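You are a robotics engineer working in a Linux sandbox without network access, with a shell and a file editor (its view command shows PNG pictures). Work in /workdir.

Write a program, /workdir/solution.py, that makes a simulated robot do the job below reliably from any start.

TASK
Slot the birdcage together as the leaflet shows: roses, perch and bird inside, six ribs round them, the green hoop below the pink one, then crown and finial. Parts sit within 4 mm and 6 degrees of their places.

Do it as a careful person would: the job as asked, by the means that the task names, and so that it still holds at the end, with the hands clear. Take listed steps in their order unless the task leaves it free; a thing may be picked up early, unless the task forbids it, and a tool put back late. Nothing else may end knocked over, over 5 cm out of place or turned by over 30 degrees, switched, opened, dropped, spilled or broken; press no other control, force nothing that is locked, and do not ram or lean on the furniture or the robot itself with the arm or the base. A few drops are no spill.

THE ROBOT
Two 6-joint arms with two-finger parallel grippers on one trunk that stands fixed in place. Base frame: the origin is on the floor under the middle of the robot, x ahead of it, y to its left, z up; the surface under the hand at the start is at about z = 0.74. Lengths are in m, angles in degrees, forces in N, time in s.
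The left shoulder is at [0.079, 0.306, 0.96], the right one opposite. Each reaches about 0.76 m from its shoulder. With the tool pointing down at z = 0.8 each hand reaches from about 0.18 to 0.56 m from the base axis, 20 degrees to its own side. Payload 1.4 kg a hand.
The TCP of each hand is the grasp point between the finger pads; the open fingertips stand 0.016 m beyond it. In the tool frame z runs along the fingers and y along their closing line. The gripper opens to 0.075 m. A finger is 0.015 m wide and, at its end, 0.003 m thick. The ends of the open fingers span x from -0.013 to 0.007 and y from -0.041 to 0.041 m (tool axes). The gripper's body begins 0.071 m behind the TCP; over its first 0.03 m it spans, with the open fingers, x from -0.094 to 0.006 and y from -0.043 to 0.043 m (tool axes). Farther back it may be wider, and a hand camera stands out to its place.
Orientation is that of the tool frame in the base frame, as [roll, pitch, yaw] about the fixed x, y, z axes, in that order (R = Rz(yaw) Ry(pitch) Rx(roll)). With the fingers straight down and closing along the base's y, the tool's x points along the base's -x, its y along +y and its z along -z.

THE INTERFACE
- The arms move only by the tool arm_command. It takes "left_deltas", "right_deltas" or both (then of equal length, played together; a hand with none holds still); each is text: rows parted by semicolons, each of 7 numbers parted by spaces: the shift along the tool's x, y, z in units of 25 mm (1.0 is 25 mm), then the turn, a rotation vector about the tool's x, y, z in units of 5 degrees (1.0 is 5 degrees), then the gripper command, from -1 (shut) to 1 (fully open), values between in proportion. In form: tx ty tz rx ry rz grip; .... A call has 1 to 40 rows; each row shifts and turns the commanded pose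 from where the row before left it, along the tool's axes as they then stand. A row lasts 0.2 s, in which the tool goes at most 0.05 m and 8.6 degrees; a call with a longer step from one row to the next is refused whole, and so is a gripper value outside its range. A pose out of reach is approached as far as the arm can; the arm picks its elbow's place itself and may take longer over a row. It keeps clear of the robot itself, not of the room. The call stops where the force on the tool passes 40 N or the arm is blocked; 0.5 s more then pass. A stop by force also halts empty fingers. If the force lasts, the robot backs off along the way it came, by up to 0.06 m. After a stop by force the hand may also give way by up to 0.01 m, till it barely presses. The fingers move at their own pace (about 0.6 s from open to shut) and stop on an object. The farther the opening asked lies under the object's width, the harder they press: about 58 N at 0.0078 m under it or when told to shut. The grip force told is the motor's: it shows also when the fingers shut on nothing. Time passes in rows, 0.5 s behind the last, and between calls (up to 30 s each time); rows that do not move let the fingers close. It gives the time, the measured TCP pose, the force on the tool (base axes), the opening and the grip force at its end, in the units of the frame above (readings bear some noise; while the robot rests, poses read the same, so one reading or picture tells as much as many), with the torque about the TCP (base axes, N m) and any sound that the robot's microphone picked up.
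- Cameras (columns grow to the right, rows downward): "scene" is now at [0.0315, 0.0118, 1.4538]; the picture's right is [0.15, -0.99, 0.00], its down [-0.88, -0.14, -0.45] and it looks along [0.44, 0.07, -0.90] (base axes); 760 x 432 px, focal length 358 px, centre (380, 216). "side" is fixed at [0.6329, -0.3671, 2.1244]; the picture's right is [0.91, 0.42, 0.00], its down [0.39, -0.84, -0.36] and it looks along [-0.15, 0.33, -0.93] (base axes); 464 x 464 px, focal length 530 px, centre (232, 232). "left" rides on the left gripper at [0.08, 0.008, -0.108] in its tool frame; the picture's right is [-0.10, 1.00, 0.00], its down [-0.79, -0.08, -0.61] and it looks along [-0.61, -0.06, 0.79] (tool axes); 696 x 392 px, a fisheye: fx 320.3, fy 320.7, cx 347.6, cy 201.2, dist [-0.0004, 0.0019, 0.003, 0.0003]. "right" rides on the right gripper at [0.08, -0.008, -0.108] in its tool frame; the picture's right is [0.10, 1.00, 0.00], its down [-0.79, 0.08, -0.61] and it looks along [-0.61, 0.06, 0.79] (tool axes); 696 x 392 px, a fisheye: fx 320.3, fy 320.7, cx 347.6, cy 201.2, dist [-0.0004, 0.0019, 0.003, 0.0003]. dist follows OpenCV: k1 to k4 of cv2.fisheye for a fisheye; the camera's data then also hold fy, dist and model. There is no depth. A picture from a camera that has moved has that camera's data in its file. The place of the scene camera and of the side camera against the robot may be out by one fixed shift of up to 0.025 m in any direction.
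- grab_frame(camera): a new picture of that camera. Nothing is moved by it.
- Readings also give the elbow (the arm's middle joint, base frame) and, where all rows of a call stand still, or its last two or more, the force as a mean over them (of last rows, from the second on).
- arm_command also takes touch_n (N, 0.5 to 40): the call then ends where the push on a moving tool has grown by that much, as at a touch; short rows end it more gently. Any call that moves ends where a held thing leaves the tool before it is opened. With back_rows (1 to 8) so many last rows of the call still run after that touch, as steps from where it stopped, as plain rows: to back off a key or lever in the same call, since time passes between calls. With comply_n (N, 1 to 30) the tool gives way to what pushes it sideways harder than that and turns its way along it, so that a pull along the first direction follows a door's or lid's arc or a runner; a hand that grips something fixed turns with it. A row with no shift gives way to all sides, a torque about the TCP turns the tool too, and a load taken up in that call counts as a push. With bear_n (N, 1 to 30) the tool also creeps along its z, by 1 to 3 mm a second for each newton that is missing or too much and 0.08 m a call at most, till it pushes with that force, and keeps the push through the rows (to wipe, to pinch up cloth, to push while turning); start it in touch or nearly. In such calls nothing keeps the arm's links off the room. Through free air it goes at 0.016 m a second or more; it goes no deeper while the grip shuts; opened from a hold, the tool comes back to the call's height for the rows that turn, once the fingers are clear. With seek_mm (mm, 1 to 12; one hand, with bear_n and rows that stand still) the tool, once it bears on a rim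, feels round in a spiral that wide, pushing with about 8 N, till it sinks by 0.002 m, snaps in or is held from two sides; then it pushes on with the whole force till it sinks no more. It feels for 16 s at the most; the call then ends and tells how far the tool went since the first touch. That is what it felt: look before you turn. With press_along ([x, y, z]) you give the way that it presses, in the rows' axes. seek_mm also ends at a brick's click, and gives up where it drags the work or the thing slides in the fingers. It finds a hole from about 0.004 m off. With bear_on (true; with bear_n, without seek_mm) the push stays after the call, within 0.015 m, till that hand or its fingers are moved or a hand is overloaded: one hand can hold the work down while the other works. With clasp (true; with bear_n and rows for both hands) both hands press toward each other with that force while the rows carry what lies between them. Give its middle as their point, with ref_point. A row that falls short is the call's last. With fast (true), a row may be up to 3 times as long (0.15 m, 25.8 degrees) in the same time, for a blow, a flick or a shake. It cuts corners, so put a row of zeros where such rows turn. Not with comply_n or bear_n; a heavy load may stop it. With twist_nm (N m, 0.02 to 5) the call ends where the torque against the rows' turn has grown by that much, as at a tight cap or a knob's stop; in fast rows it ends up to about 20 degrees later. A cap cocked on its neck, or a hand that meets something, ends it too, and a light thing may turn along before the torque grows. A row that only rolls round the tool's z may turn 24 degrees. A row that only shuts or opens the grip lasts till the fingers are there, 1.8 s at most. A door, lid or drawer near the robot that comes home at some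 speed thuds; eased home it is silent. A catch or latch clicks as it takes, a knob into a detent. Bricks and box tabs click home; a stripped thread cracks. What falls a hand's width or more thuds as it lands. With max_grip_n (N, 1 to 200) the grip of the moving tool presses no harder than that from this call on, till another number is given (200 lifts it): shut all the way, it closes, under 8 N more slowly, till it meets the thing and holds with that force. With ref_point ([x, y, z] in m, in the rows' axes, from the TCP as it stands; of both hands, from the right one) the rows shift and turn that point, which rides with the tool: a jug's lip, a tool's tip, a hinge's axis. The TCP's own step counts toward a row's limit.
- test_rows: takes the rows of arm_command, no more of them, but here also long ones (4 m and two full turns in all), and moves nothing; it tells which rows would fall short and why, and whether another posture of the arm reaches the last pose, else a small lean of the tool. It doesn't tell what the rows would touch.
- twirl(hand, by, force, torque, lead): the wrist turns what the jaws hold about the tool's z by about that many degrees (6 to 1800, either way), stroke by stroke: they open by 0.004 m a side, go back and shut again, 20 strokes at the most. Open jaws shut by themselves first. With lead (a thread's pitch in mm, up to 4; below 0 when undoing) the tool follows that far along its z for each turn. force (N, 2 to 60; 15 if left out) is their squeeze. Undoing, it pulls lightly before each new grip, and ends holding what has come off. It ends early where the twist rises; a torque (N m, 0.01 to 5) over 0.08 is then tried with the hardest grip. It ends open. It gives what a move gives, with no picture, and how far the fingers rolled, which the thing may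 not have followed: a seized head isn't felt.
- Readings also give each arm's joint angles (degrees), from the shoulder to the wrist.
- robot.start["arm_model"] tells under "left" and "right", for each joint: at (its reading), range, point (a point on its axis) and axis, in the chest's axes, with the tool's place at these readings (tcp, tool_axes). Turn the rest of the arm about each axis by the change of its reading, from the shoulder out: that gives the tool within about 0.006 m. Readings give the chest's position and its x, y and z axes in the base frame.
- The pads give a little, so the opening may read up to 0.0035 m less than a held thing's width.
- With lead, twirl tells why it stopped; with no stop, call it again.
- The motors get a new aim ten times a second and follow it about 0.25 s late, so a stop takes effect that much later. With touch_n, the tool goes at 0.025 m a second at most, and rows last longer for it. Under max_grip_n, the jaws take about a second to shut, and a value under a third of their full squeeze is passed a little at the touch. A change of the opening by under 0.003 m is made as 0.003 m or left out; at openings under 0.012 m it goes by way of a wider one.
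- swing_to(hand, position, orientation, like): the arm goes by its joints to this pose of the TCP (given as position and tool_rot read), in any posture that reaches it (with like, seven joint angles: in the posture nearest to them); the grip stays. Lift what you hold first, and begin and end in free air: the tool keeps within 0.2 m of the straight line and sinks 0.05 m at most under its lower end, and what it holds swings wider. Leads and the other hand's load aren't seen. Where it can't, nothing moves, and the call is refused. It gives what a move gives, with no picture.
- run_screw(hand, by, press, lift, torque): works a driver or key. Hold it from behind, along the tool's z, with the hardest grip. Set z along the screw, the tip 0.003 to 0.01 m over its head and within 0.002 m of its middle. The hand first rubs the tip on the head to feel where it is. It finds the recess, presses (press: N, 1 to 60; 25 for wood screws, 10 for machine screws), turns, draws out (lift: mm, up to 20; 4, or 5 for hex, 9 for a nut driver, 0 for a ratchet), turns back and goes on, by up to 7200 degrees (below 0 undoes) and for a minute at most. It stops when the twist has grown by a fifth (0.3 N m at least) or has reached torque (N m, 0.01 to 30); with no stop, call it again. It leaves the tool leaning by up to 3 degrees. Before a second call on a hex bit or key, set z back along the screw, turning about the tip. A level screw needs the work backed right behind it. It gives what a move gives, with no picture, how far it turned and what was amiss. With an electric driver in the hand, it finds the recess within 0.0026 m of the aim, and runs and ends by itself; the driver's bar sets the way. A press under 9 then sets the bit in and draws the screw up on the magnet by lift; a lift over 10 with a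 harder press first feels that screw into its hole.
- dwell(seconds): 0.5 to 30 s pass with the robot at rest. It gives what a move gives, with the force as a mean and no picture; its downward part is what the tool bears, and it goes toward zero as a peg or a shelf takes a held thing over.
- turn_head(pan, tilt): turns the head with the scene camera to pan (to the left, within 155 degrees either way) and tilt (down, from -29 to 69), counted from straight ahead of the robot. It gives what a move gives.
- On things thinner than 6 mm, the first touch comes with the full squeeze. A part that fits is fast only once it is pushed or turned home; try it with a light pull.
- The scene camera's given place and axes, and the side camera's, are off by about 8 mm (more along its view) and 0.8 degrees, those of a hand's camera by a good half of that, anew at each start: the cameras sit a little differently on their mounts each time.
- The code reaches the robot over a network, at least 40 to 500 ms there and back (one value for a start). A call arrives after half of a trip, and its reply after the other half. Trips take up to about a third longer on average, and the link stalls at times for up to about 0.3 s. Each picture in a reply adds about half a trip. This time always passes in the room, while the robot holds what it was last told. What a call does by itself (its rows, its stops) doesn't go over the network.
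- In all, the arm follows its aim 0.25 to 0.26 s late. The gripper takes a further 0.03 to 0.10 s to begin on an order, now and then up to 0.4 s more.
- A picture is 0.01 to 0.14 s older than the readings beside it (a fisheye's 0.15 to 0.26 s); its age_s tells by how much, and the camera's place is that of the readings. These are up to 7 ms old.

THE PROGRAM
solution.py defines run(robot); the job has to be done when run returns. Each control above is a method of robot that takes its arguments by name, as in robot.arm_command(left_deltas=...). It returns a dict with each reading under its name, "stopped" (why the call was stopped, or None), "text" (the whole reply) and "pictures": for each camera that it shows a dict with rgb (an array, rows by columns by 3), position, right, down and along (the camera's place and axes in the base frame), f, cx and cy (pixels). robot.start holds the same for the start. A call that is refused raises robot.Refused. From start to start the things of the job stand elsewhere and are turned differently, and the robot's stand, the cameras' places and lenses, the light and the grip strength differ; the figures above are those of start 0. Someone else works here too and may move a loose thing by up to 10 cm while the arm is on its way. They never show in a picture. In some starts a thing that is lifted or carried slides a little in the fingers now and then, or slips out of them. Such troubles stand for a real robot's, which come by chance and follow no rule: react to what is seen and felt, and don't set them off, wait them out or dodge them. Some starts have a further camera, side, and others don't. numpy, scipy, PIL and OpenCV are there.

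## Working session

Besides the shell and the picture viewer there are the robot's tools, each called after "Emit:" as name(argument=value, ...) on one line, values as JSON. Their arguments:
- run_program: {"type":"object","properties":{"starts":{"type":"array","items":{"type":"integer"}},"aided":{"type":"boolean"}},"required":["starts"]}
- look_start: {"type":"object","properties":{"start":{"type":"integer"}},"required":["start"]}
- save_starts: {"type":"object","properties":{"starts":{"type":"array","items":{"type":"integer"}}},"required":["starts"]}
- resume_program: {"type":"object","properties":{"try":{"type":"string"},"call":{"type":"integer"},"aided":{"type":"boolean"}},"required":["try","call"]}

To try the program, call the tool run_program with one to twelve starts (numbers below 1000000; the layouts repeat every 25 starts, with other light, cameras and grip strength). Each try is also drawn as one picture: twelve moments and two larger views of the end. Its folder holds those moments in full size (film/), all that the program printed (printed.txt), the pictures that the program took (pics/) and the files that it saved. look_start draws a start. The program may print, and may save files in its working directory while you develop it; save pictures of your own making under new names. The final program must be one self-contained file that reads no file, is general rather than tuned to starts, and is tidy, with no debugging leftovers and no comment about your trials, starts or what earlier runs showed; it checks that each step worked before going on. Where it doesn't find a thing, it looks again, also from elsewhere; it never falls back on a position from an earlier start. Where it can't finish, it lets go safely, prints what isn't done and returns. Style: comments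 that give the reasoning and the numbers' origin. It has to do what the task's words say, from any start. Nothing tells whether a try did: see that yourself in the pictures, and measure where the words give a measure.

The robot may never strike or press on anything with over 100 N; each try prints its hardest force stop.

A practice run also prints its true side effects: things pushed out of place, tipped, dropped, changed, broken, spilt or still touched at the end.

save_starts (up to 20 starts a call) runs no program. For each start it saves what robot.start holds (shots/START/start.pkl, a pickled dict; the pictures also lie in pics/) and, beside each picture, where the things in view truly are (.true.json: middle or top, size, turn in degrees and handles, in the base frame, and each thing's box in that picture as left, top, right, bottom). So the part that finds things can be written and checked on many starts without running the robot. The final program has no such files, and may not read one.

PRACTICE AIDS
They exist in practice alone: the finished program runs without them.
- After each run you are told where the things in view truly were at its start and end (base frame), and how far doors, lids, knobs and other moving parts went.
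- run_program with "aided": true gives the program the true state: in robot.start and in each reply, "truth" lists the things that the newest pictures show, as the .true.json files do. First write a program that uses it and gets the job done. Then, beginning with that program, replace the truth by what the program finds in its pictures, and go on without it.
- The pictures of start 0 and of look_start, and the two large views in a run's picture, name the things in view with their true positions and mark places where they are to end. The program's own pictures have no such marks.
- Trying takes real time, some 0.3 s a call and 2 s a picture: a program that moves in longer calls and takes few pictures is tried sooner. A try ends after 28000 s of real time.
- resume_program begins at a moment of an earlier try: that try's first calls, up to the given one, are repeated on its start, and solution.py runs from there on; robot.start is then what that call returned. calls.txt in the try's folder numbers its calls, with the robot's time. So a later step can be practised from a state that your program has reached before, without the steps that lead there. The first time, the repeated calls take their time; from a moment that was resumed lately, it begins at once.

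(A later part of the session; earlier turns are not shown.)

```bash
cd /workdir; cat src/i_grasps.py src/j_find.py
```

```text
# ----------------------------------------------------------------------------------------------
# Grasps, and where each part belongs
# ----------------------------------------------------------------------------------------------

# G is the tool's pose in the part's frame. cost ranks them: 0 for a firm, plain hold, 2 for a makeshift.
Grasp = collections.namedtuple("Grasp", "G width cost")
SPARE = 18              # the jaws open by so much more than the part is wide, where there is room


def fan(centre, closing, width, cost=0.0, depths=(7,), both_ways=True, step=15):
    """All grasps that close along one line, the fingers coming from any side. depth: the line's z in the tool."""
    closing = unit(closing)
    first = unit(np.cross(closing, Z if abs(closing[2]) < 0.9 else X))
    grasps = []
    for y in (closing, -closing)[:1 + both_ways]:
        for angle, depth in itertools.product(range(0, 360, step), depths):
            z = turn(y * angle) @ first
            x = np.cross(y, z)
            # The pad's middle lies further back in x the further up the finger it is.
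            grasps.append(Grasp(pose(np.c_[x, y, z], np.array(centre) - depth * z + 0.3 * (14 - depth) * x), width,
                                cost + 0.15 * max(depth - 7, 0)))
    return grasps


def off_a_top(grasps, up, underside):
    """For a flat part that lies on the mat: these grasps raised till the fingertips end 1 mm over its underside."""
    raised = []
    for G, width, cost in grasps:
        if G[:3, 2] @ up < -0.6:
            lowest = (carry(G, [[FINGER_FRONT, 0, 16], [FINGER[0, 1], 0, 16]]) @ up).min()
            raised.append(Grasp(shifted(G, up * (underside + 1 - lowest)), width, cost + 1))
    return raised


def rib_grasps():
    """By its faces at various heights, or, less firmly, by its edges. The lower, the nearer the hold is to the tab."""
    grasps = [g for r, z, cost in ((63, 22, 0.5), (60.5, 50, 0), (59, 75, 0), (55.5, 100, 0.2), (52.5, 120, 1), (24, 149, 2.5))
              for g in fan([r - SLOT_RADIUS, 0, z], Y, RIB_THICKNESS, cost, depths=(3, 9))]
    for r, z, width in ((63.2, 22, 18), (60, 58, 12.5), (59, 75, 14)):
        edges = fan([r - SLOT_RADIUS, 0, z], X, width, 1.5)
        grasps += edges + off_a_top(edges, Y, -RIB_THICKNESS / 2) + off_a_top(edges, -Y, -RIB_THICKNESS / 2)
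    return grasps


def bird_grasps():
    """Across the wings; by the head; by the tail; or round the breast, one pad in the hollow behind the head."""
    grasps = fan([-1, 0, 15], Y, 22, depths=(7, 11)) + fan([-22, 0, 16.5], [0.42, 0, 0.91], 3, 2.0, depths=(9, 13))
    grasps += [g for yaw in (50, 70, 90, 110, 130) for g in fan([13.5, 0, 27], heading(yaw), 14, 1.0, depths=(11,))]
    spine, nape = turn(-Y * 32)[:, 0], turn(-Y * 32)[:, 2]      # a plane square to nape touches both back and head
    for lean in range(-60, 61, 15):
        around = fan([8.3, 0, 18.5], turn(spine * lean) @ nape, 23, 1.0 + abs(lean) / 100, depths=(8, 12))
        grasps += [g for g in around if abs(g.G[:3, 2] @ spine) < 0.6]
    return grasps


def hoop_grasps(inner):
    return fan([-inner - 26, 0, 3], Y, 14, depths=(10, 13), step=5)


def without_clashes(kind, grasps):
    """Those grasps whose open fingers come in clear of the part itself, and that shut on nothing wider."""
    tree, kept = cKDTree(SOLIDS[kind].skin(1.5)), []
    for grasp in grasps:
        gaps = []
        for opening, back in ((grasp.width + 4, 0), (grasp.width + SPARE, 15), (grasp.width + SPARE, 35)):
            centres, radii = gripper_balls(round(opening))
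            gaps.append(tree.query(carry(grasp.G, centres - Z * back), distance_upper_bound=50)[0] - radii)
            gaps.append(gaps[-1][centres[:, 2] < -70] - 4)          # the body keeps further off than the fingers
        if np.concatenate(gaps).min() > 0:
            kept.append(grasp)
    return kept


# A round part's twins stand in for the grasps that close the other way round.
GRASPS = {kind: without_clashes(kind, grasps) for kind, grasps in {
    "rose": fan(Z * 15.5, Y, 27, depths=(5, 9), both_ways=False, step=10),
    "perch": (fan(Z * 46.5, Y, 16, depths=(7, 11), both_ways=False, step=10)
              + fan(Z * 24, Y, 14, 1.0, depths=(7, 11), both_ways=False, step=10)
              + fan(Z * 20.5, Z, 61, 3.0, depths=(10,), step=360)),                 # end to end
    "finial": fan(Z * 15, Y, 16, depths=(7, 11), both_ways=False, step=10),
    "crown": fan(Z * 6.5, Y, 55, depths=(10, 13), both_ways=False, step=10),
    "bird": bird_grasps(),
    "rib": rib_grasps(),
    "green hoop": hoop_grasps(GREEN_INNER),
    "pink hoop": hoop_grasps(PINK_INNER),
}.items()}

ROUND = ("rose", "perch", "finial", "crown")


def twins(kind):
    """The turns that leave a part looking the same."""
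    step = 15 if kind in ROUND else 180 if "hoop" in kind else 360
    return np.array([pose(turn(Z * a)) for a in range(0, 360, step)])


def in_slot(angle):
    return pose(turn(Z * angle), heading(angle) * SLOT_RADIUS + Z * FLOOR_TOP)


def over_floor(height, yaw=0.0):
    return pose(turn(Z * yaw), Z * (FLOOR_TOP + height))


# The leaflet's order. The far ribs go in first, while the near side is still open to reach through. The hoops lie on
# the ribs' two ledges with their tabs front and back, the crown on the ribs' shoulders; the bird looks to the right.
PLACES = ([("rose", pose(p=heading(angle) * ROSE_RADIUS + Z * FLOOR_TOP)) for angle in (60, -60, 180)]
          + [("perch", over_floor(0)), ("bird", over_floor(51, -70))]
          + [("rib", in_slot(angle)) for angle in (30, -30, -90, -150, 150, 90)]
          + [("green hoop", over_floor(35)), ("pink hoop", over_floor(88)), ("crown", over_floor(155)),
             ("finial", over_floor(176))])
IN_RACK = [pose(turn(Z * 180), [-14.3, 145 + 46 * k, RACK_TOP]) for k in range(6)]
ON_RAILS = {"green hoop": pose(p=[10, -187, 8]), "pink hoop": pose(p=[10, -366, 8])}

# How far above its place a part first has to fit (a peg's length; for the green hoop the upper ledge, for the pink one
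# where the ribs' arcs begin), and how far above it the part is free to move sideways.
ENTRY = {"rose": 8, "perch": 10, "bird": 8, "rib": 18, "green hoop": 52, "pink hoop": 24, "crown": 10, "finial": 8}
FREE = {"rose": 20, "perch": 22, "bird": 18, "rib": 28, "green hoop": 145, "pink hoop": 93, "crown": 22, "finial": 18}
STAND_OFF = 35          # the hand comes in, and backs off, by this much

# away is the direction from the tool's pose to its stand-off: back along the fingers, or else straight up.
Stance = collections.namedtuple("Stance", "cost hand grasp tool opening away")


def moved(poses, by):
    poses = np.array(poses)
    poses[..., :3, 3] += by
    return poses


def backed(poses):
    return moved(poses, -STAND_OFF * poses[..., :3, 2])


def stand_off(stance):
    return shifted(stance.tool, STAND_OFF * stance.away)


def stances(room, hand, kind, T, lift, grasps, margin=1.0, turns=None):
    """The ways in which a hand can hold a part that is at T, open there, back off, and go up by lift; best first.

    Plans are made with a margin of 1; less is asked of a hold that is already taken, or where there is no other way.
    turns are further poses of the part, relative to T, that will do as well."""
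    tools = (T @ (twins(kind) if turns is None else turns))[:, None] @ np.array([g.G for g in grasps])
    which, tools = np.tile(np.arange(len(grasps)), len(tools)), tools.reshape(-1, 4, 4)
    reach = np.minimum(*(joints_for(hand, room.board @ poses)[1] for poses in (tools, moved(tools, Z * lift))))
    left = reach > 7 * margin
    left[left] = room.roughly_clear(tools[left], 2 * margin)
    widths, itself, found = np.array([g.width for g in grasps])[which], cKDTree(carry(T, SOLIDS[kind].skin())), []

    def sieve(those, gaps, by, jaws):
        gaps = np.minimum(gaps, room.clearance(hand, moved(tools[those], by), jaws))
        return those[gaps > 2.5 * margin], gaps[gaps > 2.5 * margin]

    for width in set(widths):
        rest, least = np.nonzero(left & (widths == width))[0], 30.0
        for up, jaws in ((0, width + 6), (lift / 2, width), (lift, width)):
            rest, least = sieve(rest, least, up * Z, jaws)
        for spare, upward in itertools.product((SPARE, 10, 6), (False, True)):
            away, opening = np.where(upward, Z, -tools[:, :3, 2]), min(width + spare, WIDEST)
            use = left[rest] & (joints_for(hand, room.board @ moved(tools[rest], STAND_OFF * away[rest]))[1] > 5 * margin)
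            those, gaps = rest[use], least[use]
            for back in (0, 15, STAND_OFF):
                those, gaps = sieve(those, gaps, back * away[those], opening)
                if upward and back:
                    centres, radii = gripper_balls(round(opening))
                    apart = itself.query(place_all(moved(tools[those], back * Z), centres), distance_upper_bound=40)[0] - radii
                    those, gaps = those[apart.min(1) > 1.5], gaps[apart.min(1) > 1.5]
            for k, gap in zip(those, gaps):
                left[k], grasp = False, grasps[which[k]]
                cost = grasp.cost / 2 + (SPARE - spare) ** 2 / 45 + 0.2 * upward + 6 / gap + 25 / min(reach[k], 35)
                found.append(Stance(cost, hand, grasp, tools[k], opening, away[k]))
    return sorted(found, key=lambda s: s.cost)


def best_of_each(stances_):
    """The cheapest stance for each hand and grasp, from a list that is sorted by cost."""
    best = {}
    for stance in stances_:
        best.setdefault((stance.hand, id(stance.grasp)), stance)
    return best
# ----------------------------------------------------------------------------------------------
# Finding loose parts: patches of a part's colour, then every way that it can lie, then its outline
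# ----------------------------------------------------------------------------------------------

MAIN_COLOUR = {"rose": "rose", "perch": "gold", "bird": "blue", "rib": "white", "green hoop": "green",
               "pink hoop": "pink", "crown": "gold", "finial": "white"}

# The turns in which each shape comes to rest on a level top. The bird's round body lets it roll a long way over.
RESTS = {"rose": [Y * 0, Y * 61, Y * 145], "perch": [Y * 91, Y * 180], "finial": [Y * 0, Y * 90], "crown": [Y * 0, Y * 180],
         "bird": [X * side * roll for side in (-1, 1) for roll in (76, 90, 105, 120, 135)] + [Y * -46, Y * -160],
         "rib": [X * -90, X * 90], "green hoop": [Y * 0], "pink hoop": [Y * 0]}
PEG_DEPTH = {"rose": 8, "perch": 10, "bird": 8, "finial": 8}

Sighting = collections.namedtuple("Sighting", "score T covariance")
CONVINCING = 0.62       # a part in plain view scores 0.7 to 0.9, a patch that only has its colour under 0.6


def evidence(view, pixels, colours, known, depth=0.0):
    """For each colour, from 0 to 1: how far these pixels show it rather than what is known to be there.

    Where something known stands nearer than depth, or an arm is in the way, nothing can be told: 0.4."""
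    eye, rays, rgb = view.T[:3, 3], view.rays(pixels), sample(view.balanced, pixels)
    ground = view.on_level(pixels, 0)
    expected = np.where(in_box(ground, MAT), COLOUR_NAMES.index("mat"), COLOUR_NAMES.index("wood"))
    nearest = np.full(len(rays), np.inf)
    for solid, T in [*known, *view.screens]:
        distance, colour = solid.cast(T, eye, rays)
        expected, nearest = np.where(distance < nearest, colour, expected), np.minimum(distance, nearest)
    blind = (nearest < depth) | ~view.shows(pixels) | behind_balls(eye, rays, np.inf, view.arms)
    usual = likeness(rgb, expected)
    return [np.where(blind, 0.4, (likeness(rgb, c) + 0.04) / (likeness(rgb, c) + usual + 0.16)) for c in colours]


def patches(view, kind, known):
    """The middles of the patches on the table that have a part's colour and about its size, largest first."""
    solid, colour = SOLIDS[kind], COLOUR_NAMES.index(MAIN_COLOUR[kind])
    v, u = np.nonzero(likeness(cv2.GaussianBlur(view.balanced, (0, 0), 0.8), colour) > 0.4)
    ground = view.on_level(np.c_[u, v], 10)
    keep = in_box(ground, (TABLE_FRONT - 30, LEAFLET_FRONT, -650, 650))
    keep[keep] = evidence(view, np.c_[u, v][keep], [colour], known)[0] > 0.6
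    mask = np.zeros((view.height, view.width), np.uint8)
    mask[v[keep], u[keep]] = 1
    mask = cv2.morphologyEx(cv2.morphologyEx(mask, cv2.MORPH_OPEN, np.ones((2, 2))), cv2.MORPH_CLOSE, np.ones((5, 5)))
    _, _, stats, middles = cv2.connectedComponentsWithStats(mask)
    mm = np.linalg.norm(view.on_level(middles[1:], 10) - view.T[:3, 3], axis=1) / view.f[0]
    share = stats[1:, 4] * mm ** 2 / (len(solid.skin()) * 2.5 ** 2 / 5)       # a shape shows about a fifth of its skin
    fits = (share > 0.15) & (share < 6) & (mm < 2.6) & (stats[1:, 4] > 12)
    return middles[1:][fits][np.argsort(-share[fits])]


def rest_poses(kind, view, pixel):
    """Every way in which a part can lie with its middle seen at this pixel, and whether the ground there is level."""
    solid, eye, ray = SOLIDS[kind], view.T[:3, 3], view.rays(pixel)
    large, level = solid.radius > 50, 0.0
    for _ in range(2):
        spot = view.on_level(pixel, level + (3 if large else 12))
        around = support_under(spot + solid.radius * np.outer([0.3, 0.6, 0.9], heading(np.arange(0, 360, 10))).reshape(-1, 3))
        level = np.percentile(around, 96 if large else 50)
    poses = []
    for rest in RESTS[kind]:
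        standing = kind in ROUND and rest[1] % 180 == 0
        height = -((solid.all_corners - solid.middle) @ turn(rest)[2]).min()
        middle = eye + ray * (level + height - eye[2]) / ray[2]
        for yaw in range(0, 1 if standing else 180 if "hoop" in kind else 360, 6 if large else 15):
            R = turn(Z * yaw) @ turn(rest)
            poses.append(pose(R, middle - R @ solid.middle))
    return np.array(poses), np.ptp(around) == 0


def in_holes(kind, view, pixel):
    """The poses of a part that stands with its peg in one of the strip's holes and is seen at this pixel."""
    holes = [hole for hole in STRIP_HOLES if kind in PEG_DEPTH
             and np.linalg.norm(view.on_level(pixel, STRIP_TOP + SOLIDS[kind].middle[2]) - hole - SOLIDS[kind].middle) < 14]
    return [pose(turn(Z * yaw), hole) for hole in holes for yaw in range(0, 1 if kind in ROUND else 360, 15)]


class Cutout:
    """The evidence round one pixel on a coarse raster, against which a part's filled outline is scored."""

    def __init__(self, view, kind, pixel, known):
        self.view, self.solid, self.pixel = view, SOLIDS[kind], pixel
        distance = np.linalg.norm(view.on_level(pixel, 10) - view.T[:3, 3])
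        cell = 2.0 if self.solid.radius > 50 else 1.2                          # mm
        self.step, self.half = cell * view.f[0] / distance, int(1.3 * self.solid.radius / cell) + 5
        self.slack, self.weight = int(0.6 * self.solid.radius / cell), 1 / distance
        grid = np.mgrid[-self.half - self.slack:self.half + self.slack + 1, -self.half - self.slack:self.half + self.slack + 1]
        self.main = COLOUR_NAMES.index(MAIN_COLOUR[kind])
        self.colours = sorted(set(self.solid.colours))
        maps = evidence(view, pixel + self.step * grid[::-1].reshape(2, -1).T, self.colours, known, distance - 25)
        self.maps = {c: m.reshape(grid[0].shape).astype(np.float32) for c, m in zip(self.colours, maps)}

    def score(self, T, slide=True):
        """How well the part at T covers the evidence, 0 to 1, and T slid along the ground to where it does so best."""
        solid, size = self.solid, 2 * self.half + 1
        spots = (self.view.pixels(carry(T, solid.all_corners)) - self.pixel) / self.step + self.half
        pieces = np.split(np.int32(spots * 8), np.cumsum([len(c) for c in solid.corners])[:-1])
        label = np.zeros((size, size), np.uint8)
        for k in np.argsort(-np.linalg.norm(carry(T, solid.middles) - self.view.T[:3, 3], axis=1)):
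            cv2.fillConvexPoly(label, cv2.convexHull(pieces[k]), int(solid.colours[k]) + 1, shift=3)
        rim = (cv2.dilate(label, np.ones((7, 7), np.uint8)) > 0) & (label == 0)
        i = j = self.slack
        if slide:
            stencil = np.float32(label == self.main + 1) - 0.5 * np.float32(rim)
            j, i = cv2.minMaxLoc(cv2.matchTemplate(self.maps[self.main], stencil, cv2.TM_CCORR))[3]
        maps = {c: m[i:i + size, j:j + size] for c, m in self.maps.items()}
        # The small pieces of another colour tell which way a part points, so they count double.
        weights = {c: (label == c + 1) * (1 if c == self.main else 2) for c in self.colours}
        score = (sum(np.sum(weights[c] * maps[c]) for c in self.colours)
                 / (sum(map(np.sum, weights.values())) + np.sum(np.maximum(maps[self.main][rim] - 0.3, 0)) + 1))
        height = carry(T, solid.middle)[2]
        there = self.view.on_level(self.pixel + self.step * np.array([[j - self.slack, i - self.slack], [0, 0]]), height)
        return score, shifted(T, there[0] - there[1])


def about_middle(solid, T, mm, degrees):
    """A covariance given about a part's middle, told about its origin."""
    return spread_at(spread_of(mm, degrees), -T[:3, :3] @ solid.middle)


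def seen_by(views, point):
    return [view for view in views if unhidden(view, point[None], view.screens, 25)[0]]


def sight_at(views, kind, pixel, known, hunches=()):
    """The likeliest pose of a part at a pixel of the first view, judged in all. hunches: poses it is thought to have."""
    solid, view = SOLIDS[kind], views[0]
    cutout, (poses, level) = Cutout(view, kind, pixel, known), rest_poses(kind, view, pixel)
    trials = [(*cutout.score(T), 0.5 if level else 3.0) for T in poses]
    trials += [(*cutout.score(T, False), 0.3) for T in in_holes(kind, view, pixel)]
    trials = [t for t in sorted(trials, key=lambda t: -t[0])[:24] if t[0] > 0.3]
    if not trials and not hunches:
        return Sighting(0.0, None, None)
    middle = carry(hunches[0] if hunches else trials[0][1], solid.middle)
    others = [Cutout(v, kind, v.pixels(middle), known) for v in seen_by(views[1:], middle)[:2]]

    def joint(score, T):
        return np.average([score] + [c.score(T, False)[0] for c in others], weights=[c.weight for c in (cutout, *others)])

    chosen = []
    for _, T, give in sorted(trials, key=lambda t: -joint(*t[:2])):
        if len(chosen) < 4 and all(difference(kind, T, U)[1] > 25 or g != give for U, g in chosen):
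            chosen.append((T, give))
    found = []
    for T, give in [*chosen, *((T, 1.0) for T in hunches)]:
        tip = 8 if kind == "bird" or give > 1 else 2.5
        fit = fit_solid(solid, T, about_middle(solid, T, [3, 3, give], [tip, tip, 8]),
                        [c.view for c in (cutout, *others)], known, tries=500)
        found.append(Sighting((fit.support + joint(cutout.score(fit.T, False)[0], fit.T)) / 2, fit.T, fit.covariance))
    return max(found, key=lambda s: s.score)


def sightings(views, kind, known, wanted):
    """Up to so many parts of a kind that the views show and that aren't among the known things."""
    spots = [(np.linalg.norm(view.on_level(pixel, 10) - view.T[:3, 3]), k, pixel)
             for k, view in enumerate(views) for pixel in patches(view, kind, known)[:6]]
    found = []
    for _, k, pixel in sorted(spots, key=lambda s: s[0]):
        middles = [carry(s.T, SOLIDS[kind].middle) for s in found]
        if any(np.linalg.norm(views[k].on_level(pixel, m[2]) - m) < SOLIDS[kind].radius for m in middles):
            continue
        sighting = sight_at([views[k], *views[:k], *views[k + 1:]], kind, pixel, known)
        if sighting.score > CONVINCING and all(difference(kind, sighting.T, s.T)[0] > 15 for s in found):
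            found.append(sighting)
        if sum(s.score > CONVINCING + 0.15 for s in found) >= wanted:
            break
    return sorted(found, key=lambda s: -s.score)[:wanted]


def difference(kind, A, B):
    """How many mm and degrees lie between two poses of a part, not counting turns that leave it the same."""
    middle = SOLIDS[kind].middle
    apart = np.linalg.norm(carry(A, middle) - carry(B, middle))
    if kind in ROUND:
        return apart, angle_between(A[:3, 2], B[:3, 2])
    return apart, min(np.linalg.norm(step_between(A, B @ twin)[3:]) for twin in twins(kind))
```

```bash
cd /workdir; cat src/k_plan.py
```

```text
# ----------------------------------------------------------------------------------------------
# Planning. A part goes to its place in the hand that picks it up if one grasp serves at both ends;
# else it changes hands in the air, or is set down where, and turned as, it can be taken better.
# ----------------------------------------------------------------------------------------------

PICK_LIFT = 30
SIGHT = np.array([-0.33, 0, 0.94])        # in the tool: the camera's best line of sight, clear of the fingertips

Meeting = collections.namedtuple("Meeting", "cost hold giver_tool taker")
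Relay = collections.namedtuple("Relay", "cost hold stance")


def either_hand(room, *what):
    return sorted((stance for hand in HANDS for stance in stances(room, hand, *what)), key=lambda s: s.cost)


def direct_pick(picks, placings):
    """The cheapest pick whose hand and grasp also serve at the place, as (cost, pick), or None."""
    best = best_of_each(placings)
    pairs = [(pick.cost + best[key].cost, pick) for key, pick in best_of_each(picks).items() if key in best]
    return min(pairs, key=lambda pair: pair[0], default=None)


@functools.lru_cache(2)
def giving_poses(hand):
    """Easy poses in the space that both arms share (base frame), with a cost that keeps the part low over the table."""
    turns = [tool_turn(*angles) for angles in itertools.product(range(-180, 180, 20), (15, 35, 55, 75), range(-90, 91, 30))]
    spots = np.array(list(itertools.product((290, 345, 400), range(-160, 161, 80), (830, 870, 920, 980))), float)
    poses = np.tile(np.eye(4), (len(spots), len(turns), 1, 1))
    poses[..., :3, :3], poses[..., :3, 3] = turns, spots[:, None]
    poses = poses.reshape(-1, 4, 4)
    reach = np.minimum(*(joints_for(hand, T)[1] for T in (poses, backed(poses))))
    poses, reach = poses[reach > 15], reach[reach > 15]
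    return poses, 25 / np.minimum(reach, 35) + (poses[:, 2, 3] - 830) / 100 + (400 - poses[:, 0, 3]) / 150


def gap_between_grippers(relative, widths):
    """The least gap while the taker comes in open and shuts, and the giver opens. relative: taker in giver."""
    gap = np.inf
    for giver, taker, back in ((SPARE, 0, 0), (0, SPARE, 0), (0, SPARE, 18), (0, 0, 0), (SPARE, 0, -18)):
        (a, r), (b, s) = (gripper_balls(round(min(w + spare, WIDEST))) for w, spare in zip(widths, (giver, taker)))
        gap = min(gap, (cdist(a + Z * min(back, 0), carry(relative, b - Z * max(back, 0))) - r[:, None] - s).min())
        if gap < 4:
            break
    return gap


def find_meeting(room, kind, holds, takings):
    """The best way to pass a part from one of the holds to one of the takings of the other hand, or None."""
    solid, turns = SOLIDS[kind], twins(kind)[::3 if kind in ROUND else 1]
    pairs = [(hold.cost + taking.cost, hold, taking, inverse(hold.grasp.G) @ twin @ taking.grasp.G)
             for hold in best_of_each(holds).values() for taking in best_of_each(takings).values()
             if hold.hand != taking.hand for twin in turns]
    # Two grippers can't come from nearly the same side; and the further apart they hold, the safer.
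    pairs = sorted((p for p in pairs if p[3][2, 2] < 0.6), key=lambda p: p[0] + 30 / (10 + np.linalg.norm(p[3][:3, 3])))
    givers, found, tried = {}, [], 0
    for cost, hold, taking, relative in pairs[:3000]:
        gap = gap_between_grippers(relative, (hold.grasp.width, taking.grasp.width))
        if gap < 4:
            continue
        if hold.hand not in givers:
            poses, costs = giving_poses(hold.hand)
            poses = inverse(room.board) @ poses
            clear = room.roughly_clear(poses, 20)
            givers[hold.hand] = poses[clear], costs[clear]
        poses, costs = givers[hold.hand]
        takers = poses @ relative
        reach = np.minimum(*(joints_for(taking.hand, room.board @ T)[1] for T in (takers, backed(takers))))
        those = np.nonzero(reach > 12)[0]
        those = those[room.roughly_clear(takers[those], 20) & room.roughly_clear(backed(takers[those]), 15)]
        # The taker's camera should have the mat behind the part, and not the bright wall.
        costs = cost + 15 / min(gap, 25) + costs + 25 / np.clip(reach, 1, 35) + 1.5 * (takers[:, 2, :3] @ SIGHT + 1)
        opening, load = min(taking.grasp.width + SPARE, WIDEST), (solid, inverse(hold.grasp.G))
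        for k in those[np.argsort(costs[those])[:12]]:
            (a, r), (b, s) = (arm_balls(hand, room.board, T[None], WIDEST) for hand, T in ((hold.hand, poses[k]), (taking.hand, takers[k])))
            arms_apart = (cdist(a[0, r > 25], b[0, s > 25]) - r[r > 25, None] - s[s > 25]).min() > 20
            if (arms_apart and room.clearance(hold.hand, np.array([poses[k], backed(poses[k])]), 40, load).min() > 18
                    and room.clearance(taking.hand, np.array([takers[k], backed(takers[k])]), opening).min() > 15):
                found.append(Meeting(costs[k], hold, poses[k], taking._replace(tool=takers[k], opening=opening, away=-takers[k, :3, 2])))
                break
        tried += 1
        if len(found) >= 8 or tried > (40 if found else 200):
            break
    return min(found, key=lambda m: m.cost, default=None)


def go_betweens(kind, held, placings):
    """Holds of the other hand that leave room both for the present hold and for one that serves at the place."""
    def go_together(a, b):
        relatives = inverse(a.G) @ twins(kind)[::3 if kind in ROUND else 1] @ b.G
        return any(T[2, 2] < 0 and gap_between_grippers(T, (a.width, b.width)) > 6 for T in relatives)

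    onward = [s.grasp for s in best_of_each(placings).values() if s.hand == held.hand][:6]
    return [Stance(g.cost / 2, OTHER[held.hand], g, None, None, None) for g in GRASPS[kind]
            if go_together(held.grasp, g) and any(go_together(g, last) for last in onward)]


def free_spots(room, kind):
    """Places on the bare mat with room round them, those midway between the arms first, no two close together."""
    radius = min(SOLIDS[kind].radius, 35)
    spots = np.array([(x, y, 0.0) for x in range(-190, 121, 15) for y in range(-400, 401, 15)])
    spots = spots[in_box(spots, MAT, -radius - 8)]
    space = room.tree.query(spots)[0] - radius
    base = carry(room.board, spots)
    cost = np.hypot((base[:, 0] - 400) / 120, base[:, 1] / 200) + 15 / np.clip(space, 1, 40)
    chosen = []
    for k in np.argsort(cost):
        if space[k] > 8 and all(np.linalg.norm(spots[k] - spot) > 70 for spot in chosen):
            chosen.append(spots[k])
    return chosen[:7]


def find_relay(room, kind, holds, placings, rests, margin=1.0):
    """The best way to set a part down, from one of the holds and in one of the rests, to be taken straight to its place."""
    solid, found = SOLIDS[kind], []
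    holds, placing_grasps = best_of_each(holds), list({id(s.grasp): s.grasp for s in placings}.values())[:16]
    for number, spot in enumerate(free_spots(room, kind)):
        for rest in rests:
            for yaw in range(0, 1 if kind in ROUND and abs(rest[2, 2]) > 0.99 else 360, 30):
                R = turn(Z * yaw) @ rest
                T = pose(R, spot - (R @ solid.middle) * [1, 1, 0] - Z * (solid.all_corners @ R[2]).min())
                onward = direct_pick(either_hand(room, kind, T, PICK_LIFT, placing_grasps), placings)
                for hand in {hand for hand, _ in holds} if onward else ():
                    grasps = [hold.grasp for hold in holds.values() if hold.hand == hand][:8]
                    for stance in stances(room, hand, kind, T, PICK_LIFT, grasps, margin)[:20]:
                        hold = holds[hand, id(stance.grasp)]
                        found.append(Relay(hold.cost + stance.cost + onward[0] + 0.2 * number, hold, stance))
        if found:
            break
    return min(found, key=lambda r: r.cost, default=None)


def find_put_down(room, hand, kind, P, opening):
    """The stance that brings a held part lowest onto a free spot of the mat, however it then tips over, or None."""
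    solid, found = SOLIDS[kind], []
    turns = np.array([tool_turn(*angles) for angles in itertools.product(range(-180, 180, 20), range(0, 81, 10), range(-90, 91, 30))])
    corners, middle = place_all(np.array([pose(R) for R in turns]), carry(P, solid.all_corners)), turns @ carry(P, solid.middle)
    lowest = corners[..., 2].min(1)
    for number, spot in enumerate(free_spots(room, kind)):
        tools = np.tile(np.eye(4), (len(turns), 1, 1))
        tools[:, :3, :3], tools[:, :3, 3] = turns, spot - np.c_[middle[:, :2], lowest]
        those = np.nonzero(np.minimum(*(joints_for(hand, room.board @ T)[1] for T in (tools, backed(tools)))) > 7)[0]
        those = those[room.roughly_clear(tools[those], 3)]
        costs = (middle[:, 2] - lowest) / 10 + turns[:, 2, 2] + 0.3 * number
        those = those[np.argsort(costs[those])[:60]]
        those = those[np.minimum(room.clearance(hand, tools[those], opening, (solid, P)),
                                 room.clearance(hand, backed(tools[those]), opening)) > 2]
        found += [Stance(costs[k], hand, None, tools[k], opening, -turns[k, :, 2]) for k in those[:1]]
    return min(found, key=lambda s: s.cost, default=None)


def levelled(kind, T):
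    """A round part's pose with its free spin chosen so that its y is level, and put into the rest that it is close to."""
    solid, axis = SOLIDS[kind], T[:3, 2]
    if kind not in ROUND:
        return T
    ground, tilt = support_under(carry(T, solid.skin(5.0))), angle_between(axis, Z)
    rest, level = min((rest[1] for rest in RESTS[kind]), key=lambda rest: abs(rest - tilt)), np.ptp(ground) == 0
    tilt = rest if abs(rest - tilt) < 5 and (level or rest % 180 == 0) else tilt
    R = turn(Z * np.degrees(np.arctan2(axis[1], axis[0])) * (tilt % 180 != 0)) @ turn(Y * tilt)
    T = pose(R, carry(T, solid.middle) - R @ solid.middle)
    gap = carry(T, solid.all_corners)[:, 2].min() - ground[0]
    return shifted(T, -Z * gap) if level and abs(gap) < 2.5 else T


def vantages(room, hand, now, points, screens, balls, across=None, distances=(170, 220, 270, 330, 400)):
    """Tool poses from which a hand's camera sees these points past screens and balls, best first.

    With across, a direction from which another camera looks, the best ones look at right angles to that."""
    turns = np.array([tool_turn(*angles) for angles in itertools.product(range(-180, 180, 15), range(0, 61, 12))])
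    poses, costs, middle = [], [], points.mean(0)
    for distance, aside in itertools.product(distances, (0, -0.4, 0.4)):
        sight = turns @ unit(SIGHT + Y * aside)
        T = np.tile(np.eye(4), (len(turns), 1, 1))
        T[:, :3, :3], T[:, :3, 3] = turns, middle - distance * sight - turns @ MOUNT[hand][:3, 3]
        cost = distance / 100 + abs(aside) + np.abs(angle_between(sight, -Z) - (30 if across is None else 55)) / 30
        poses.append(T), costs.append(cost + (0 if across is None else 3 * (sight @ unit(across)) ** 2))
    poses, costs = np.concatenate(poses), np.concatenate(costs)
    joints, reach = joints_for(hand, room.board @ poses)
    costs += np.abs(joints - joints_for(hand, room.board @ now)[0]).max(1) / 100
    those = np.nonzero(reach > 8)[0]
    those = those[room.roughly_clear(poses[those], 22)]
    those = those[np.argsort(costs[those])[:150]]
    those = those[room.clearance(hand, poses[those], 50) > 20][:40]
    for k in those:
        costs[k] += 4 * (1 - in_sight(carry(poses[k], MOUNT[hand][:3, 3]), points, screens, balls).mean())
    return poses[those[np.argsort(costs[those])]]
```

```bash
cd /workdir; sed -n 1,290p src/l_job.py
```

```text
# ----------------------------------------------------------------------------------------------
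# The job
# ----------------------------------------------------------------------------------------------

TOUCH = 10              # N; the force that the motors tell wanders by about 4
PRESENT = 0.45          # the support of an outline that is there is 0.5 to 0.9, of one that isn't under 0.3


class Part:
    """T is where it is (None if that isn't known); place is the number of the place that it fills, if any."""

    def __init__(self, kind):
        self.kind, self.solid, self.T, self.place, self.views = kind, SOLIDS[kind], None, None, []


class Hold:
    """A part in a hand. P is its pose in the tool, centre the point between the pads in the tool."""

    def __init__(self, hand, part, P, grasp, width):
        self.hand, self.part, self.P, self.width = hand, part, P, width
        self.grasp_width, self.rest, self.support = grasp.width, part.T[:3, :3], 0.0

    def stance(self):
        return Stance(0.0, self.hand, Grasp(inverse(self.P), max(self.grasp_width, round(self.width)), 0.0), None, None, None)


# Base frame. Parked, a hand is high and to its own side; from the lookouts the cameras cover the table between them.
PARKED = {hand: pose(tool_turn(0, 10), [290, side * 380, 1010]) for hand, side in zip(HANDS, (1, -1))}
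LOOKOUTS = [(260, 180, 0, -15), (260, 400, 0, -15), (330, 60, -60, 0), (420, 330, -70, 10), (400, 250, 60, 0), (250, 0, -20, -25)]


class Job:
    def __init__(self, robot):
        self.rig, self.hold = Rig(robot), None
        self.parts = [Part(kind) for kind, _ in PLACES]
        self.failed = []        # tool poses from which a pick didn't work

    # -- What stands where ---------------------------------------------------------------------

    def things(self, *but):
        if self.hold:
            self.hold.part.T = self.rig.tool(self.hold.hand) @ self.hold.P
        return [(FIXTURES, np.eye(4))] + [(p.solid, p.T) for p in self.parts if p.T is not None and p not in but]

    def wobbly(self):
        """The parts that stand on the tips of their pegs. A touch topples them, and then they may roll off the table."""
        return [p for p in self.parts if p.kind in PEG_DEPTH and p.T is not None and p.T[2, 2] > 0.99 and p.T[2, 3] < 10]

    def room(self, *but, other_arm=None):
        halos = [(p.solid, shifted(p.T, 3 * heading(a))) for p in self.wobbly() if p not in but for a in range(0, 360, 90)]
        return Room(self.rig.board, self.things(*but) + halos, other_arm)

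    def look(self, camera):
        return self.rig.look(camera, self.things())

    def target(self, number):
        """A place, set by the part that bears it where that one has play in its own seat."""
        kind, T = PLACES[number]
        for part in self.parts:
            if part.place is not None and (kind, part.kind) in (("bird", "perch"), ("finial", "crown")):
                base = PLACES[part.place][1]
                return pose(T[:3, :3], carry(part.T, T[:3, 3] - base[:3, 3]))
        return T

    # -- Getting about -------------------------------------------------------------------------

    def travel(self, hand, goal, opening=None):
        rig, other = self.rig, OTHER[hand]
        for attempt in range(2):
            carried = [self.hold.part] if self.hold and self.hold.hand == hand else []
            room = self.room(*carried, other_arm=rig.balls(other))
            load = (self.hold.part.solid, self.hold.P) if carried else None
            if room.clearance(hand, goal[None], opening or rig.opening(hand), load)[0] > (0 if attempt or self.hold else -5):
                way = find_way(room, hand, rig.tool(hand), goal, rig.opening(hand), load)
                if way is not None:
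                    stopped = rig.follow(hand, way, opening=opening)
                    if stopped:
                        raise Trouble("the %s hand was stopped on its way: %s" % (hand, stopped))
                    return
            if attempt or (self.hold and self.hold.hand == other):
                break
            self.park(other, alone=True)
        raise Trouble("no clear way for the %s hand" % hand)

    def park(self, hand, alone=False):
        goal = inverse(self.rig.board) @ PARKED[hand]
        if np.abs(step_between(self.rig.tool(hand), goal)).max() < 15:
            return
        if not alone:
            return self.travel(hand, goal)
        room = self.room(other_arm=self.rig.balls(OTHER[hand]))
        way = find_way(room, hand, self.rig.tool(hand), goal, self.rig.opening(hand))
        if way is None or self.rig.follow(hand, way):
            raise Trouble("the %s hand can't get out of the way" % hand)

    def make_room(self, hand, poses):
        """Parks the other hand if it stands near any of these poses of this one."""
        room = Room(self.rig.board, [], self.rig.balls(OTHER[hand]))
        if room.arm_gaps(*arm_balls(hand, self.rig.board, np.array(poses), WIDEST)).min() < 25:
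            self.park(OTHER[hand])

    def watch(self, hand, points, but=(), holder_poses=()):
        """Brings an empty hand to where it sees these points. Returns whether it got there."""
        rig, other = self.rig, OTHER[hand]
        poses = np.array([rig.tool(other), *holder_poses])
        centres, radii = arm_balls(other, rig.board, poses, rig.opening(other) + SPARE)
        room = self.room(other_arm=(centres.reshape(-1, 3), np.tile(radii, len(poses))))
        screens = self.things(*but) + [(gripper_solid(round(rig.opening(other))), poses[min(1, len(poses) - 1)]),
                                       (BEAM, inverse(rig.board))]
        across = points.mean(0) - carry(poses[1], MOUNT[other][:3, 3]) if len(holder_poses) else None
        for goal in vantages(room, hand, rig.tool(hand), points, screens, (centres[0, radii > 20], radii[radii > 20]), across)[:3]:
            if np.abs(step_between(rig.tool(hand), goal)).max() < 12:
                return True
            way = find_way(self.room(other_arm=rig.balls(other)), hand, rig.tool(hand), goal, rig.opening(hand))
            if way is not None:
                if rig.follow(hand, way):
                    raise Trouble("the %s hand was stopped on its way" % hand)
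                return True
        return False

    # -- Finding -------------------------------------------------------------------------------

    def lost(self, kind=None):
        return [p for p in self.parts if p.T is None and kind in (None, p.kind)]

    def loose(self, kind):
        return [p for p in self.parts if p.kind == kind and p.place is None and p.T is not None]

    def spot(self, views):
        """Looks for all lost parts in these views: first where they are laid out or belong, then anywhere."""
        views = [view for view in views if view.located]
        open_places = [(kind, self.target(number)) for number, (kind, _) in enumerate(PLACES) if not self.filled(number)]
        for kind, T in [*(("rib", T) for T in IN_RACK), *ON_RAILS.items(), *open_places[:1]]:
            if self.lost(kind) and all(p.T is None or difference(kind, p.T, T)[0] > 15 for p in self.parts if p.kind == kind):
                fit = fit_solid(SOLIDS[kind], T, spread_of([1, 1, 0.3], [0.7, 0.7, 1]), views, self.things(), tries=300)
                if fit.count > 40 and fit.support > PRESENT:
                    self.lost(kind)[0].T = fit.T
        # Big parts come first, so that they aren't taken for small ones of their colour.
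        for kind in ("green hoop", "pink hoop", "crown", "bird", "rose", "perch", "rib", "finial"):
            lost = self.lost(kind)
            for part, sighting in zip(lost, sightings(views, kind, self.things(), len(lost)) if lost else ()):
                part.T = levelled(kind, sighting.T)
                part.views = sorted(views, key=lambda view: np.linalg.norm((view.T - part.T)[:3, 3]))

    def search(self, kind=None, earlier=()):
        """Looks from one place after another till all parts, or one of this kind, are found. Returns whether they are."""
        def lookouts():
            for hand in HANDS:
                self.park(hand)
            yield [self.look(camera) for camera in (*HANDS, "scene")] + list(earlier)
            for x, y, towards, tilt in LOOKOUTS:
                views = []
                for hand, side in zip(HANDS, (1, -1)):
                    with contextlib.suppress(Trouble):
                        goal = pose(tool_turn(side * towards, tilt), [x, side * y, 990])
                        self.travel(hand, inverse(self.rig.board) @ goal, WIDEST)
                        views.append(self.look(hand))
                yield views

        missing = len(self.lost(kind))
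        for views in lookouts():
            self.spot(views)
            if len(self.lost(kind)) < (missing if kind else 1):
                return True
        return False

    def sight(self, part, views):
        """Finds the part anew in close pictures, near where it was thought to be. Returns whether it is there."""
        kind, solid, known = part.kind, part.solid, self.things(part)
        middle, large = carry(part.T, solid.middle), solid.radius > 50
        earlier = [] if large else seen_by(part.views, middle)[:1]        # a second view tells the depth
        found = fit_solid(solid, part.T, about_middle(solid, part.T, [2, 2, 0.7], 2), views + earlier, known)
        if found.support < (PRESENT if large else 0.8):
            showing = seen_by(views, middle)
            tries = [sight_at(showing + more, kind, showing[0].pixels(middle), known, [part.T])
                     for more in ([earlier, []] if earlier else [[]]) if showing]
            found = next((s for s in tries if s.score > max(CONVINCING - 0.05, tries[-1].score - 0.06)), None)
        if found is None:
            part.T = None
            self.spot(views)
            return False
        part.T, part.views = levelled(kind, found.T), views
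        return True

    # -- Holding -------------------------------------------------------------------------------

    def check_grip(self):
        if self.rig.opening(self.hold.hand) < min(0.5 * self.hold.width, self.hold.width - 2):
            raise Trouble("the %s has left the fingers" % self.hold.part.kind)

    def measure(self, *watchers):
        """Finds the held part's pose in the hand, from the hand's own camera and any watchers'. Returns the views."""
        hold = self.hold
        self.check_grip()
        taken = [self.look(hand) for hand in (hold.hand, *watchers)]
        views = [view for view in taken if view is taken[0] or (view.located and taken[0].located)]
        tool, solid, known = self.rig.tool(hold.hand), hold.part.solid, self.things(hold.part)
        for view in views:
            view.screens = views[-1].screens

        def fit(pivot, mm, degrees):
            T = tool @ nudged(hold.P, np.r_[0, 0, 0, 0, pivot, 0], Z * 7)
            spread = spread_at(spread_of(mm, degrees, tool[:3, :3]), T[:3, 3] - carry(tool, Z * 7))
            return fit_solid(solid, T, spread, views, known)

        # Between flat pads a part can slide along them and pivot about their closing line, but hardly do more.
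        loose = 0.5 if solid.radius > 50 else 1.0
        best = fit(0, [1.2, 0.7, 1.2], np.array([2, 3, 2]) * loose)
        if best.support < 0.7:
            others = [fit(pivot, [4, 1, 4], np.array([5, 9, 5]) * loose) for pivot in (0, -20 * loose, 20 * loose)]
            if max(f.support for f in [best, *others]) < PRESENT:
                others += [fit(pivot, [5, 1, 5], [6, 9, 6]) for pivot in (-90, -65, -40, -20, 20, 40, 65, 90)]
            other = max(others, key=lambda f: f.support)
            best = other if other.support > best.support + 0.07 else best
        if best.support > 0.3 and best.count > 30:
            hold.P = inverse(tool) @ best.T
        hold.part.T, hold.support = tool @ hold.P, best.support
        return taken

    def close_on(self, part, stance):
        """From the stand-off, goes in along the fingers and shuts them. Returns the new hold."""
        rig, hand, tool = self.rig, stance.hand, stance.tool
        rig.settle(hand, stand_off(stance), 2.0)
        if rig.move(hand, tool, pace=5, touch_n=TOUCH) and np.linalg.norm(step_between(rig.tool(hand), tool)[:3]) > 3:
            rig.shift(hand, 25 * stance.away)
            raise Trouble("the %s hand met something on its way in to the %s" % (hand, part.kind))
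        rig.settle(hand, tool, 1.5, tries=2)
        # Jaws that shut fast or hard on a small round thing can shoot it across the room; under 8 N they shut slowly.
        for force in (7, 25 if part.kind == "bird" else 200)[part.solid.radius > 50:]:
            rig.set_jaws(hand, 0, force)
            width = rig.opening(hand)
            if not max(1.5, stance.grasp.width / 2) < width < stance.grasp.width + 6:
                rig.set_jaws(hand, stance.opening)
                rig.shift(hand, STAND_OFF * stance.away)
                raise Trouble("the fingers shut to %.0f mm on the %s" % (width, part.kind))
        # Shutting draws the part and the hand together along the closing line.
        P = inverse(rig.tool(hand)) @ part.T
        off = (P @ inverse(inverse(tool) @ part.T))[1, 3]
        return Hold(hand, part, shifted(P, -Y * off), stance.grasp, width)

    def pick(self, part, stance):
        """Returns without the part if it turns out to lie otherwise than was planned for."""
        rig, hand, planned = self.rig, stance.hand, part.T
        self.make_room(hand, [stance.tool, stand_off(stance)])
        self.travel(hand, stand_off(stance), stance.opening)
        views, skin = [self.look(hand)], carry(planned, part.solid.skin(5.0))
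        if unhidden(views[0], skin, views[0].screens).mean() < (0.15 if part.solid.radius > 50 else 0.6):
            views[:0] = [self.look(OTHER[hand])] if self.watch(OTHER[hand], skin, [part], [rig.tool(hand), stance.tool]) else []
        if not self.sight(part, views):
            raise Trouble("the %s is no longer where it was" % part.kind)
        apart, turned = difference(part.kind, planned, part.T)
        if apart > 7 or turned > 12:
            return
        # The hand follows the part's shift and its turn about the vertical; a fitted lean is too unsure to follow.
        twin = min(twins(part.kind), key=lambda t: np.linalg.norm(step_between(planned, part.T @ t)[3:]))
        part.T, pads = part.T @ twin, carry(stance.tool, Z * 7)
        step = np.r_[carry(part.T @ inverse(planned), pads) - pads, 0, 0, step_between(planned, part.T)[5]]
        tool = nudged(stance.tool, step, pads)
        tools = moved([tool] * 4, np.outer(range(4), Z))
        gaps = self.room(part).clearance(hand, tools, stance.opening)
        if gaps.max() < 0.5:
            raise Trouble("the fingers have no room at the %s" % part.kind)
        tool = tools[np.argmax(gaps > min(2.0, gaps.max() - 0.3))]
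        self.hold, part.place, part.views = self.close_on(part, stance._replace(tool=tool)), None, []
        if rig.shift(hand, Z * max(PICK_LIFT, FREE[part.kind] if self.in_cage(part) else 0), pace=8):
            raise Trouble("the %s could not be lifted" % part.kind)
        self.measure()

    @staticmethod
    def in_cage(part):
        return np.hypot(*part.T[:2, 3]) < SLOT_RADIUS + 10 and part.T[2, 2] > 0.9

    def let_go(self, stance):
        hand, self.hold.part.T = self.hold.hand, self.rig.tool(self.hold.hand) @ self.hold.P
        self.rig.set_jaws(hand, stance.opening)
        self.hold = None
        if self.rig.shift(hand, STAND_OFF * stance.away, pace=10):
            raise Trouble("the %s hand was stopped as it backed off" % hand)

    def hand_over(self, meeting):
        rig, hold, taker = self.rig, self.hold, meeting.taker
        part, grasp_pose = hold.part, inverse(meeting.giver_tool @ hold.P) @ taker.tool
        self.make_room(hold.hand, [meeting.giver_tool])
        self.travel(hold.hand, meeting.giver_tool)
        self.travel(taker.hand, stand_off(taker), taker.opening)
        planned = hold.P
        view = self.measure(taker.hand)[1]
        if np.linalg.norm(carry(hold.P @ grasp_pose, Z * 7) - carry(planned @ grasp_pose, Z * 7)) > 6:
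            return
        # What counts is where the part is as the taker sees it, whatever is amiss with either arm's place.
```

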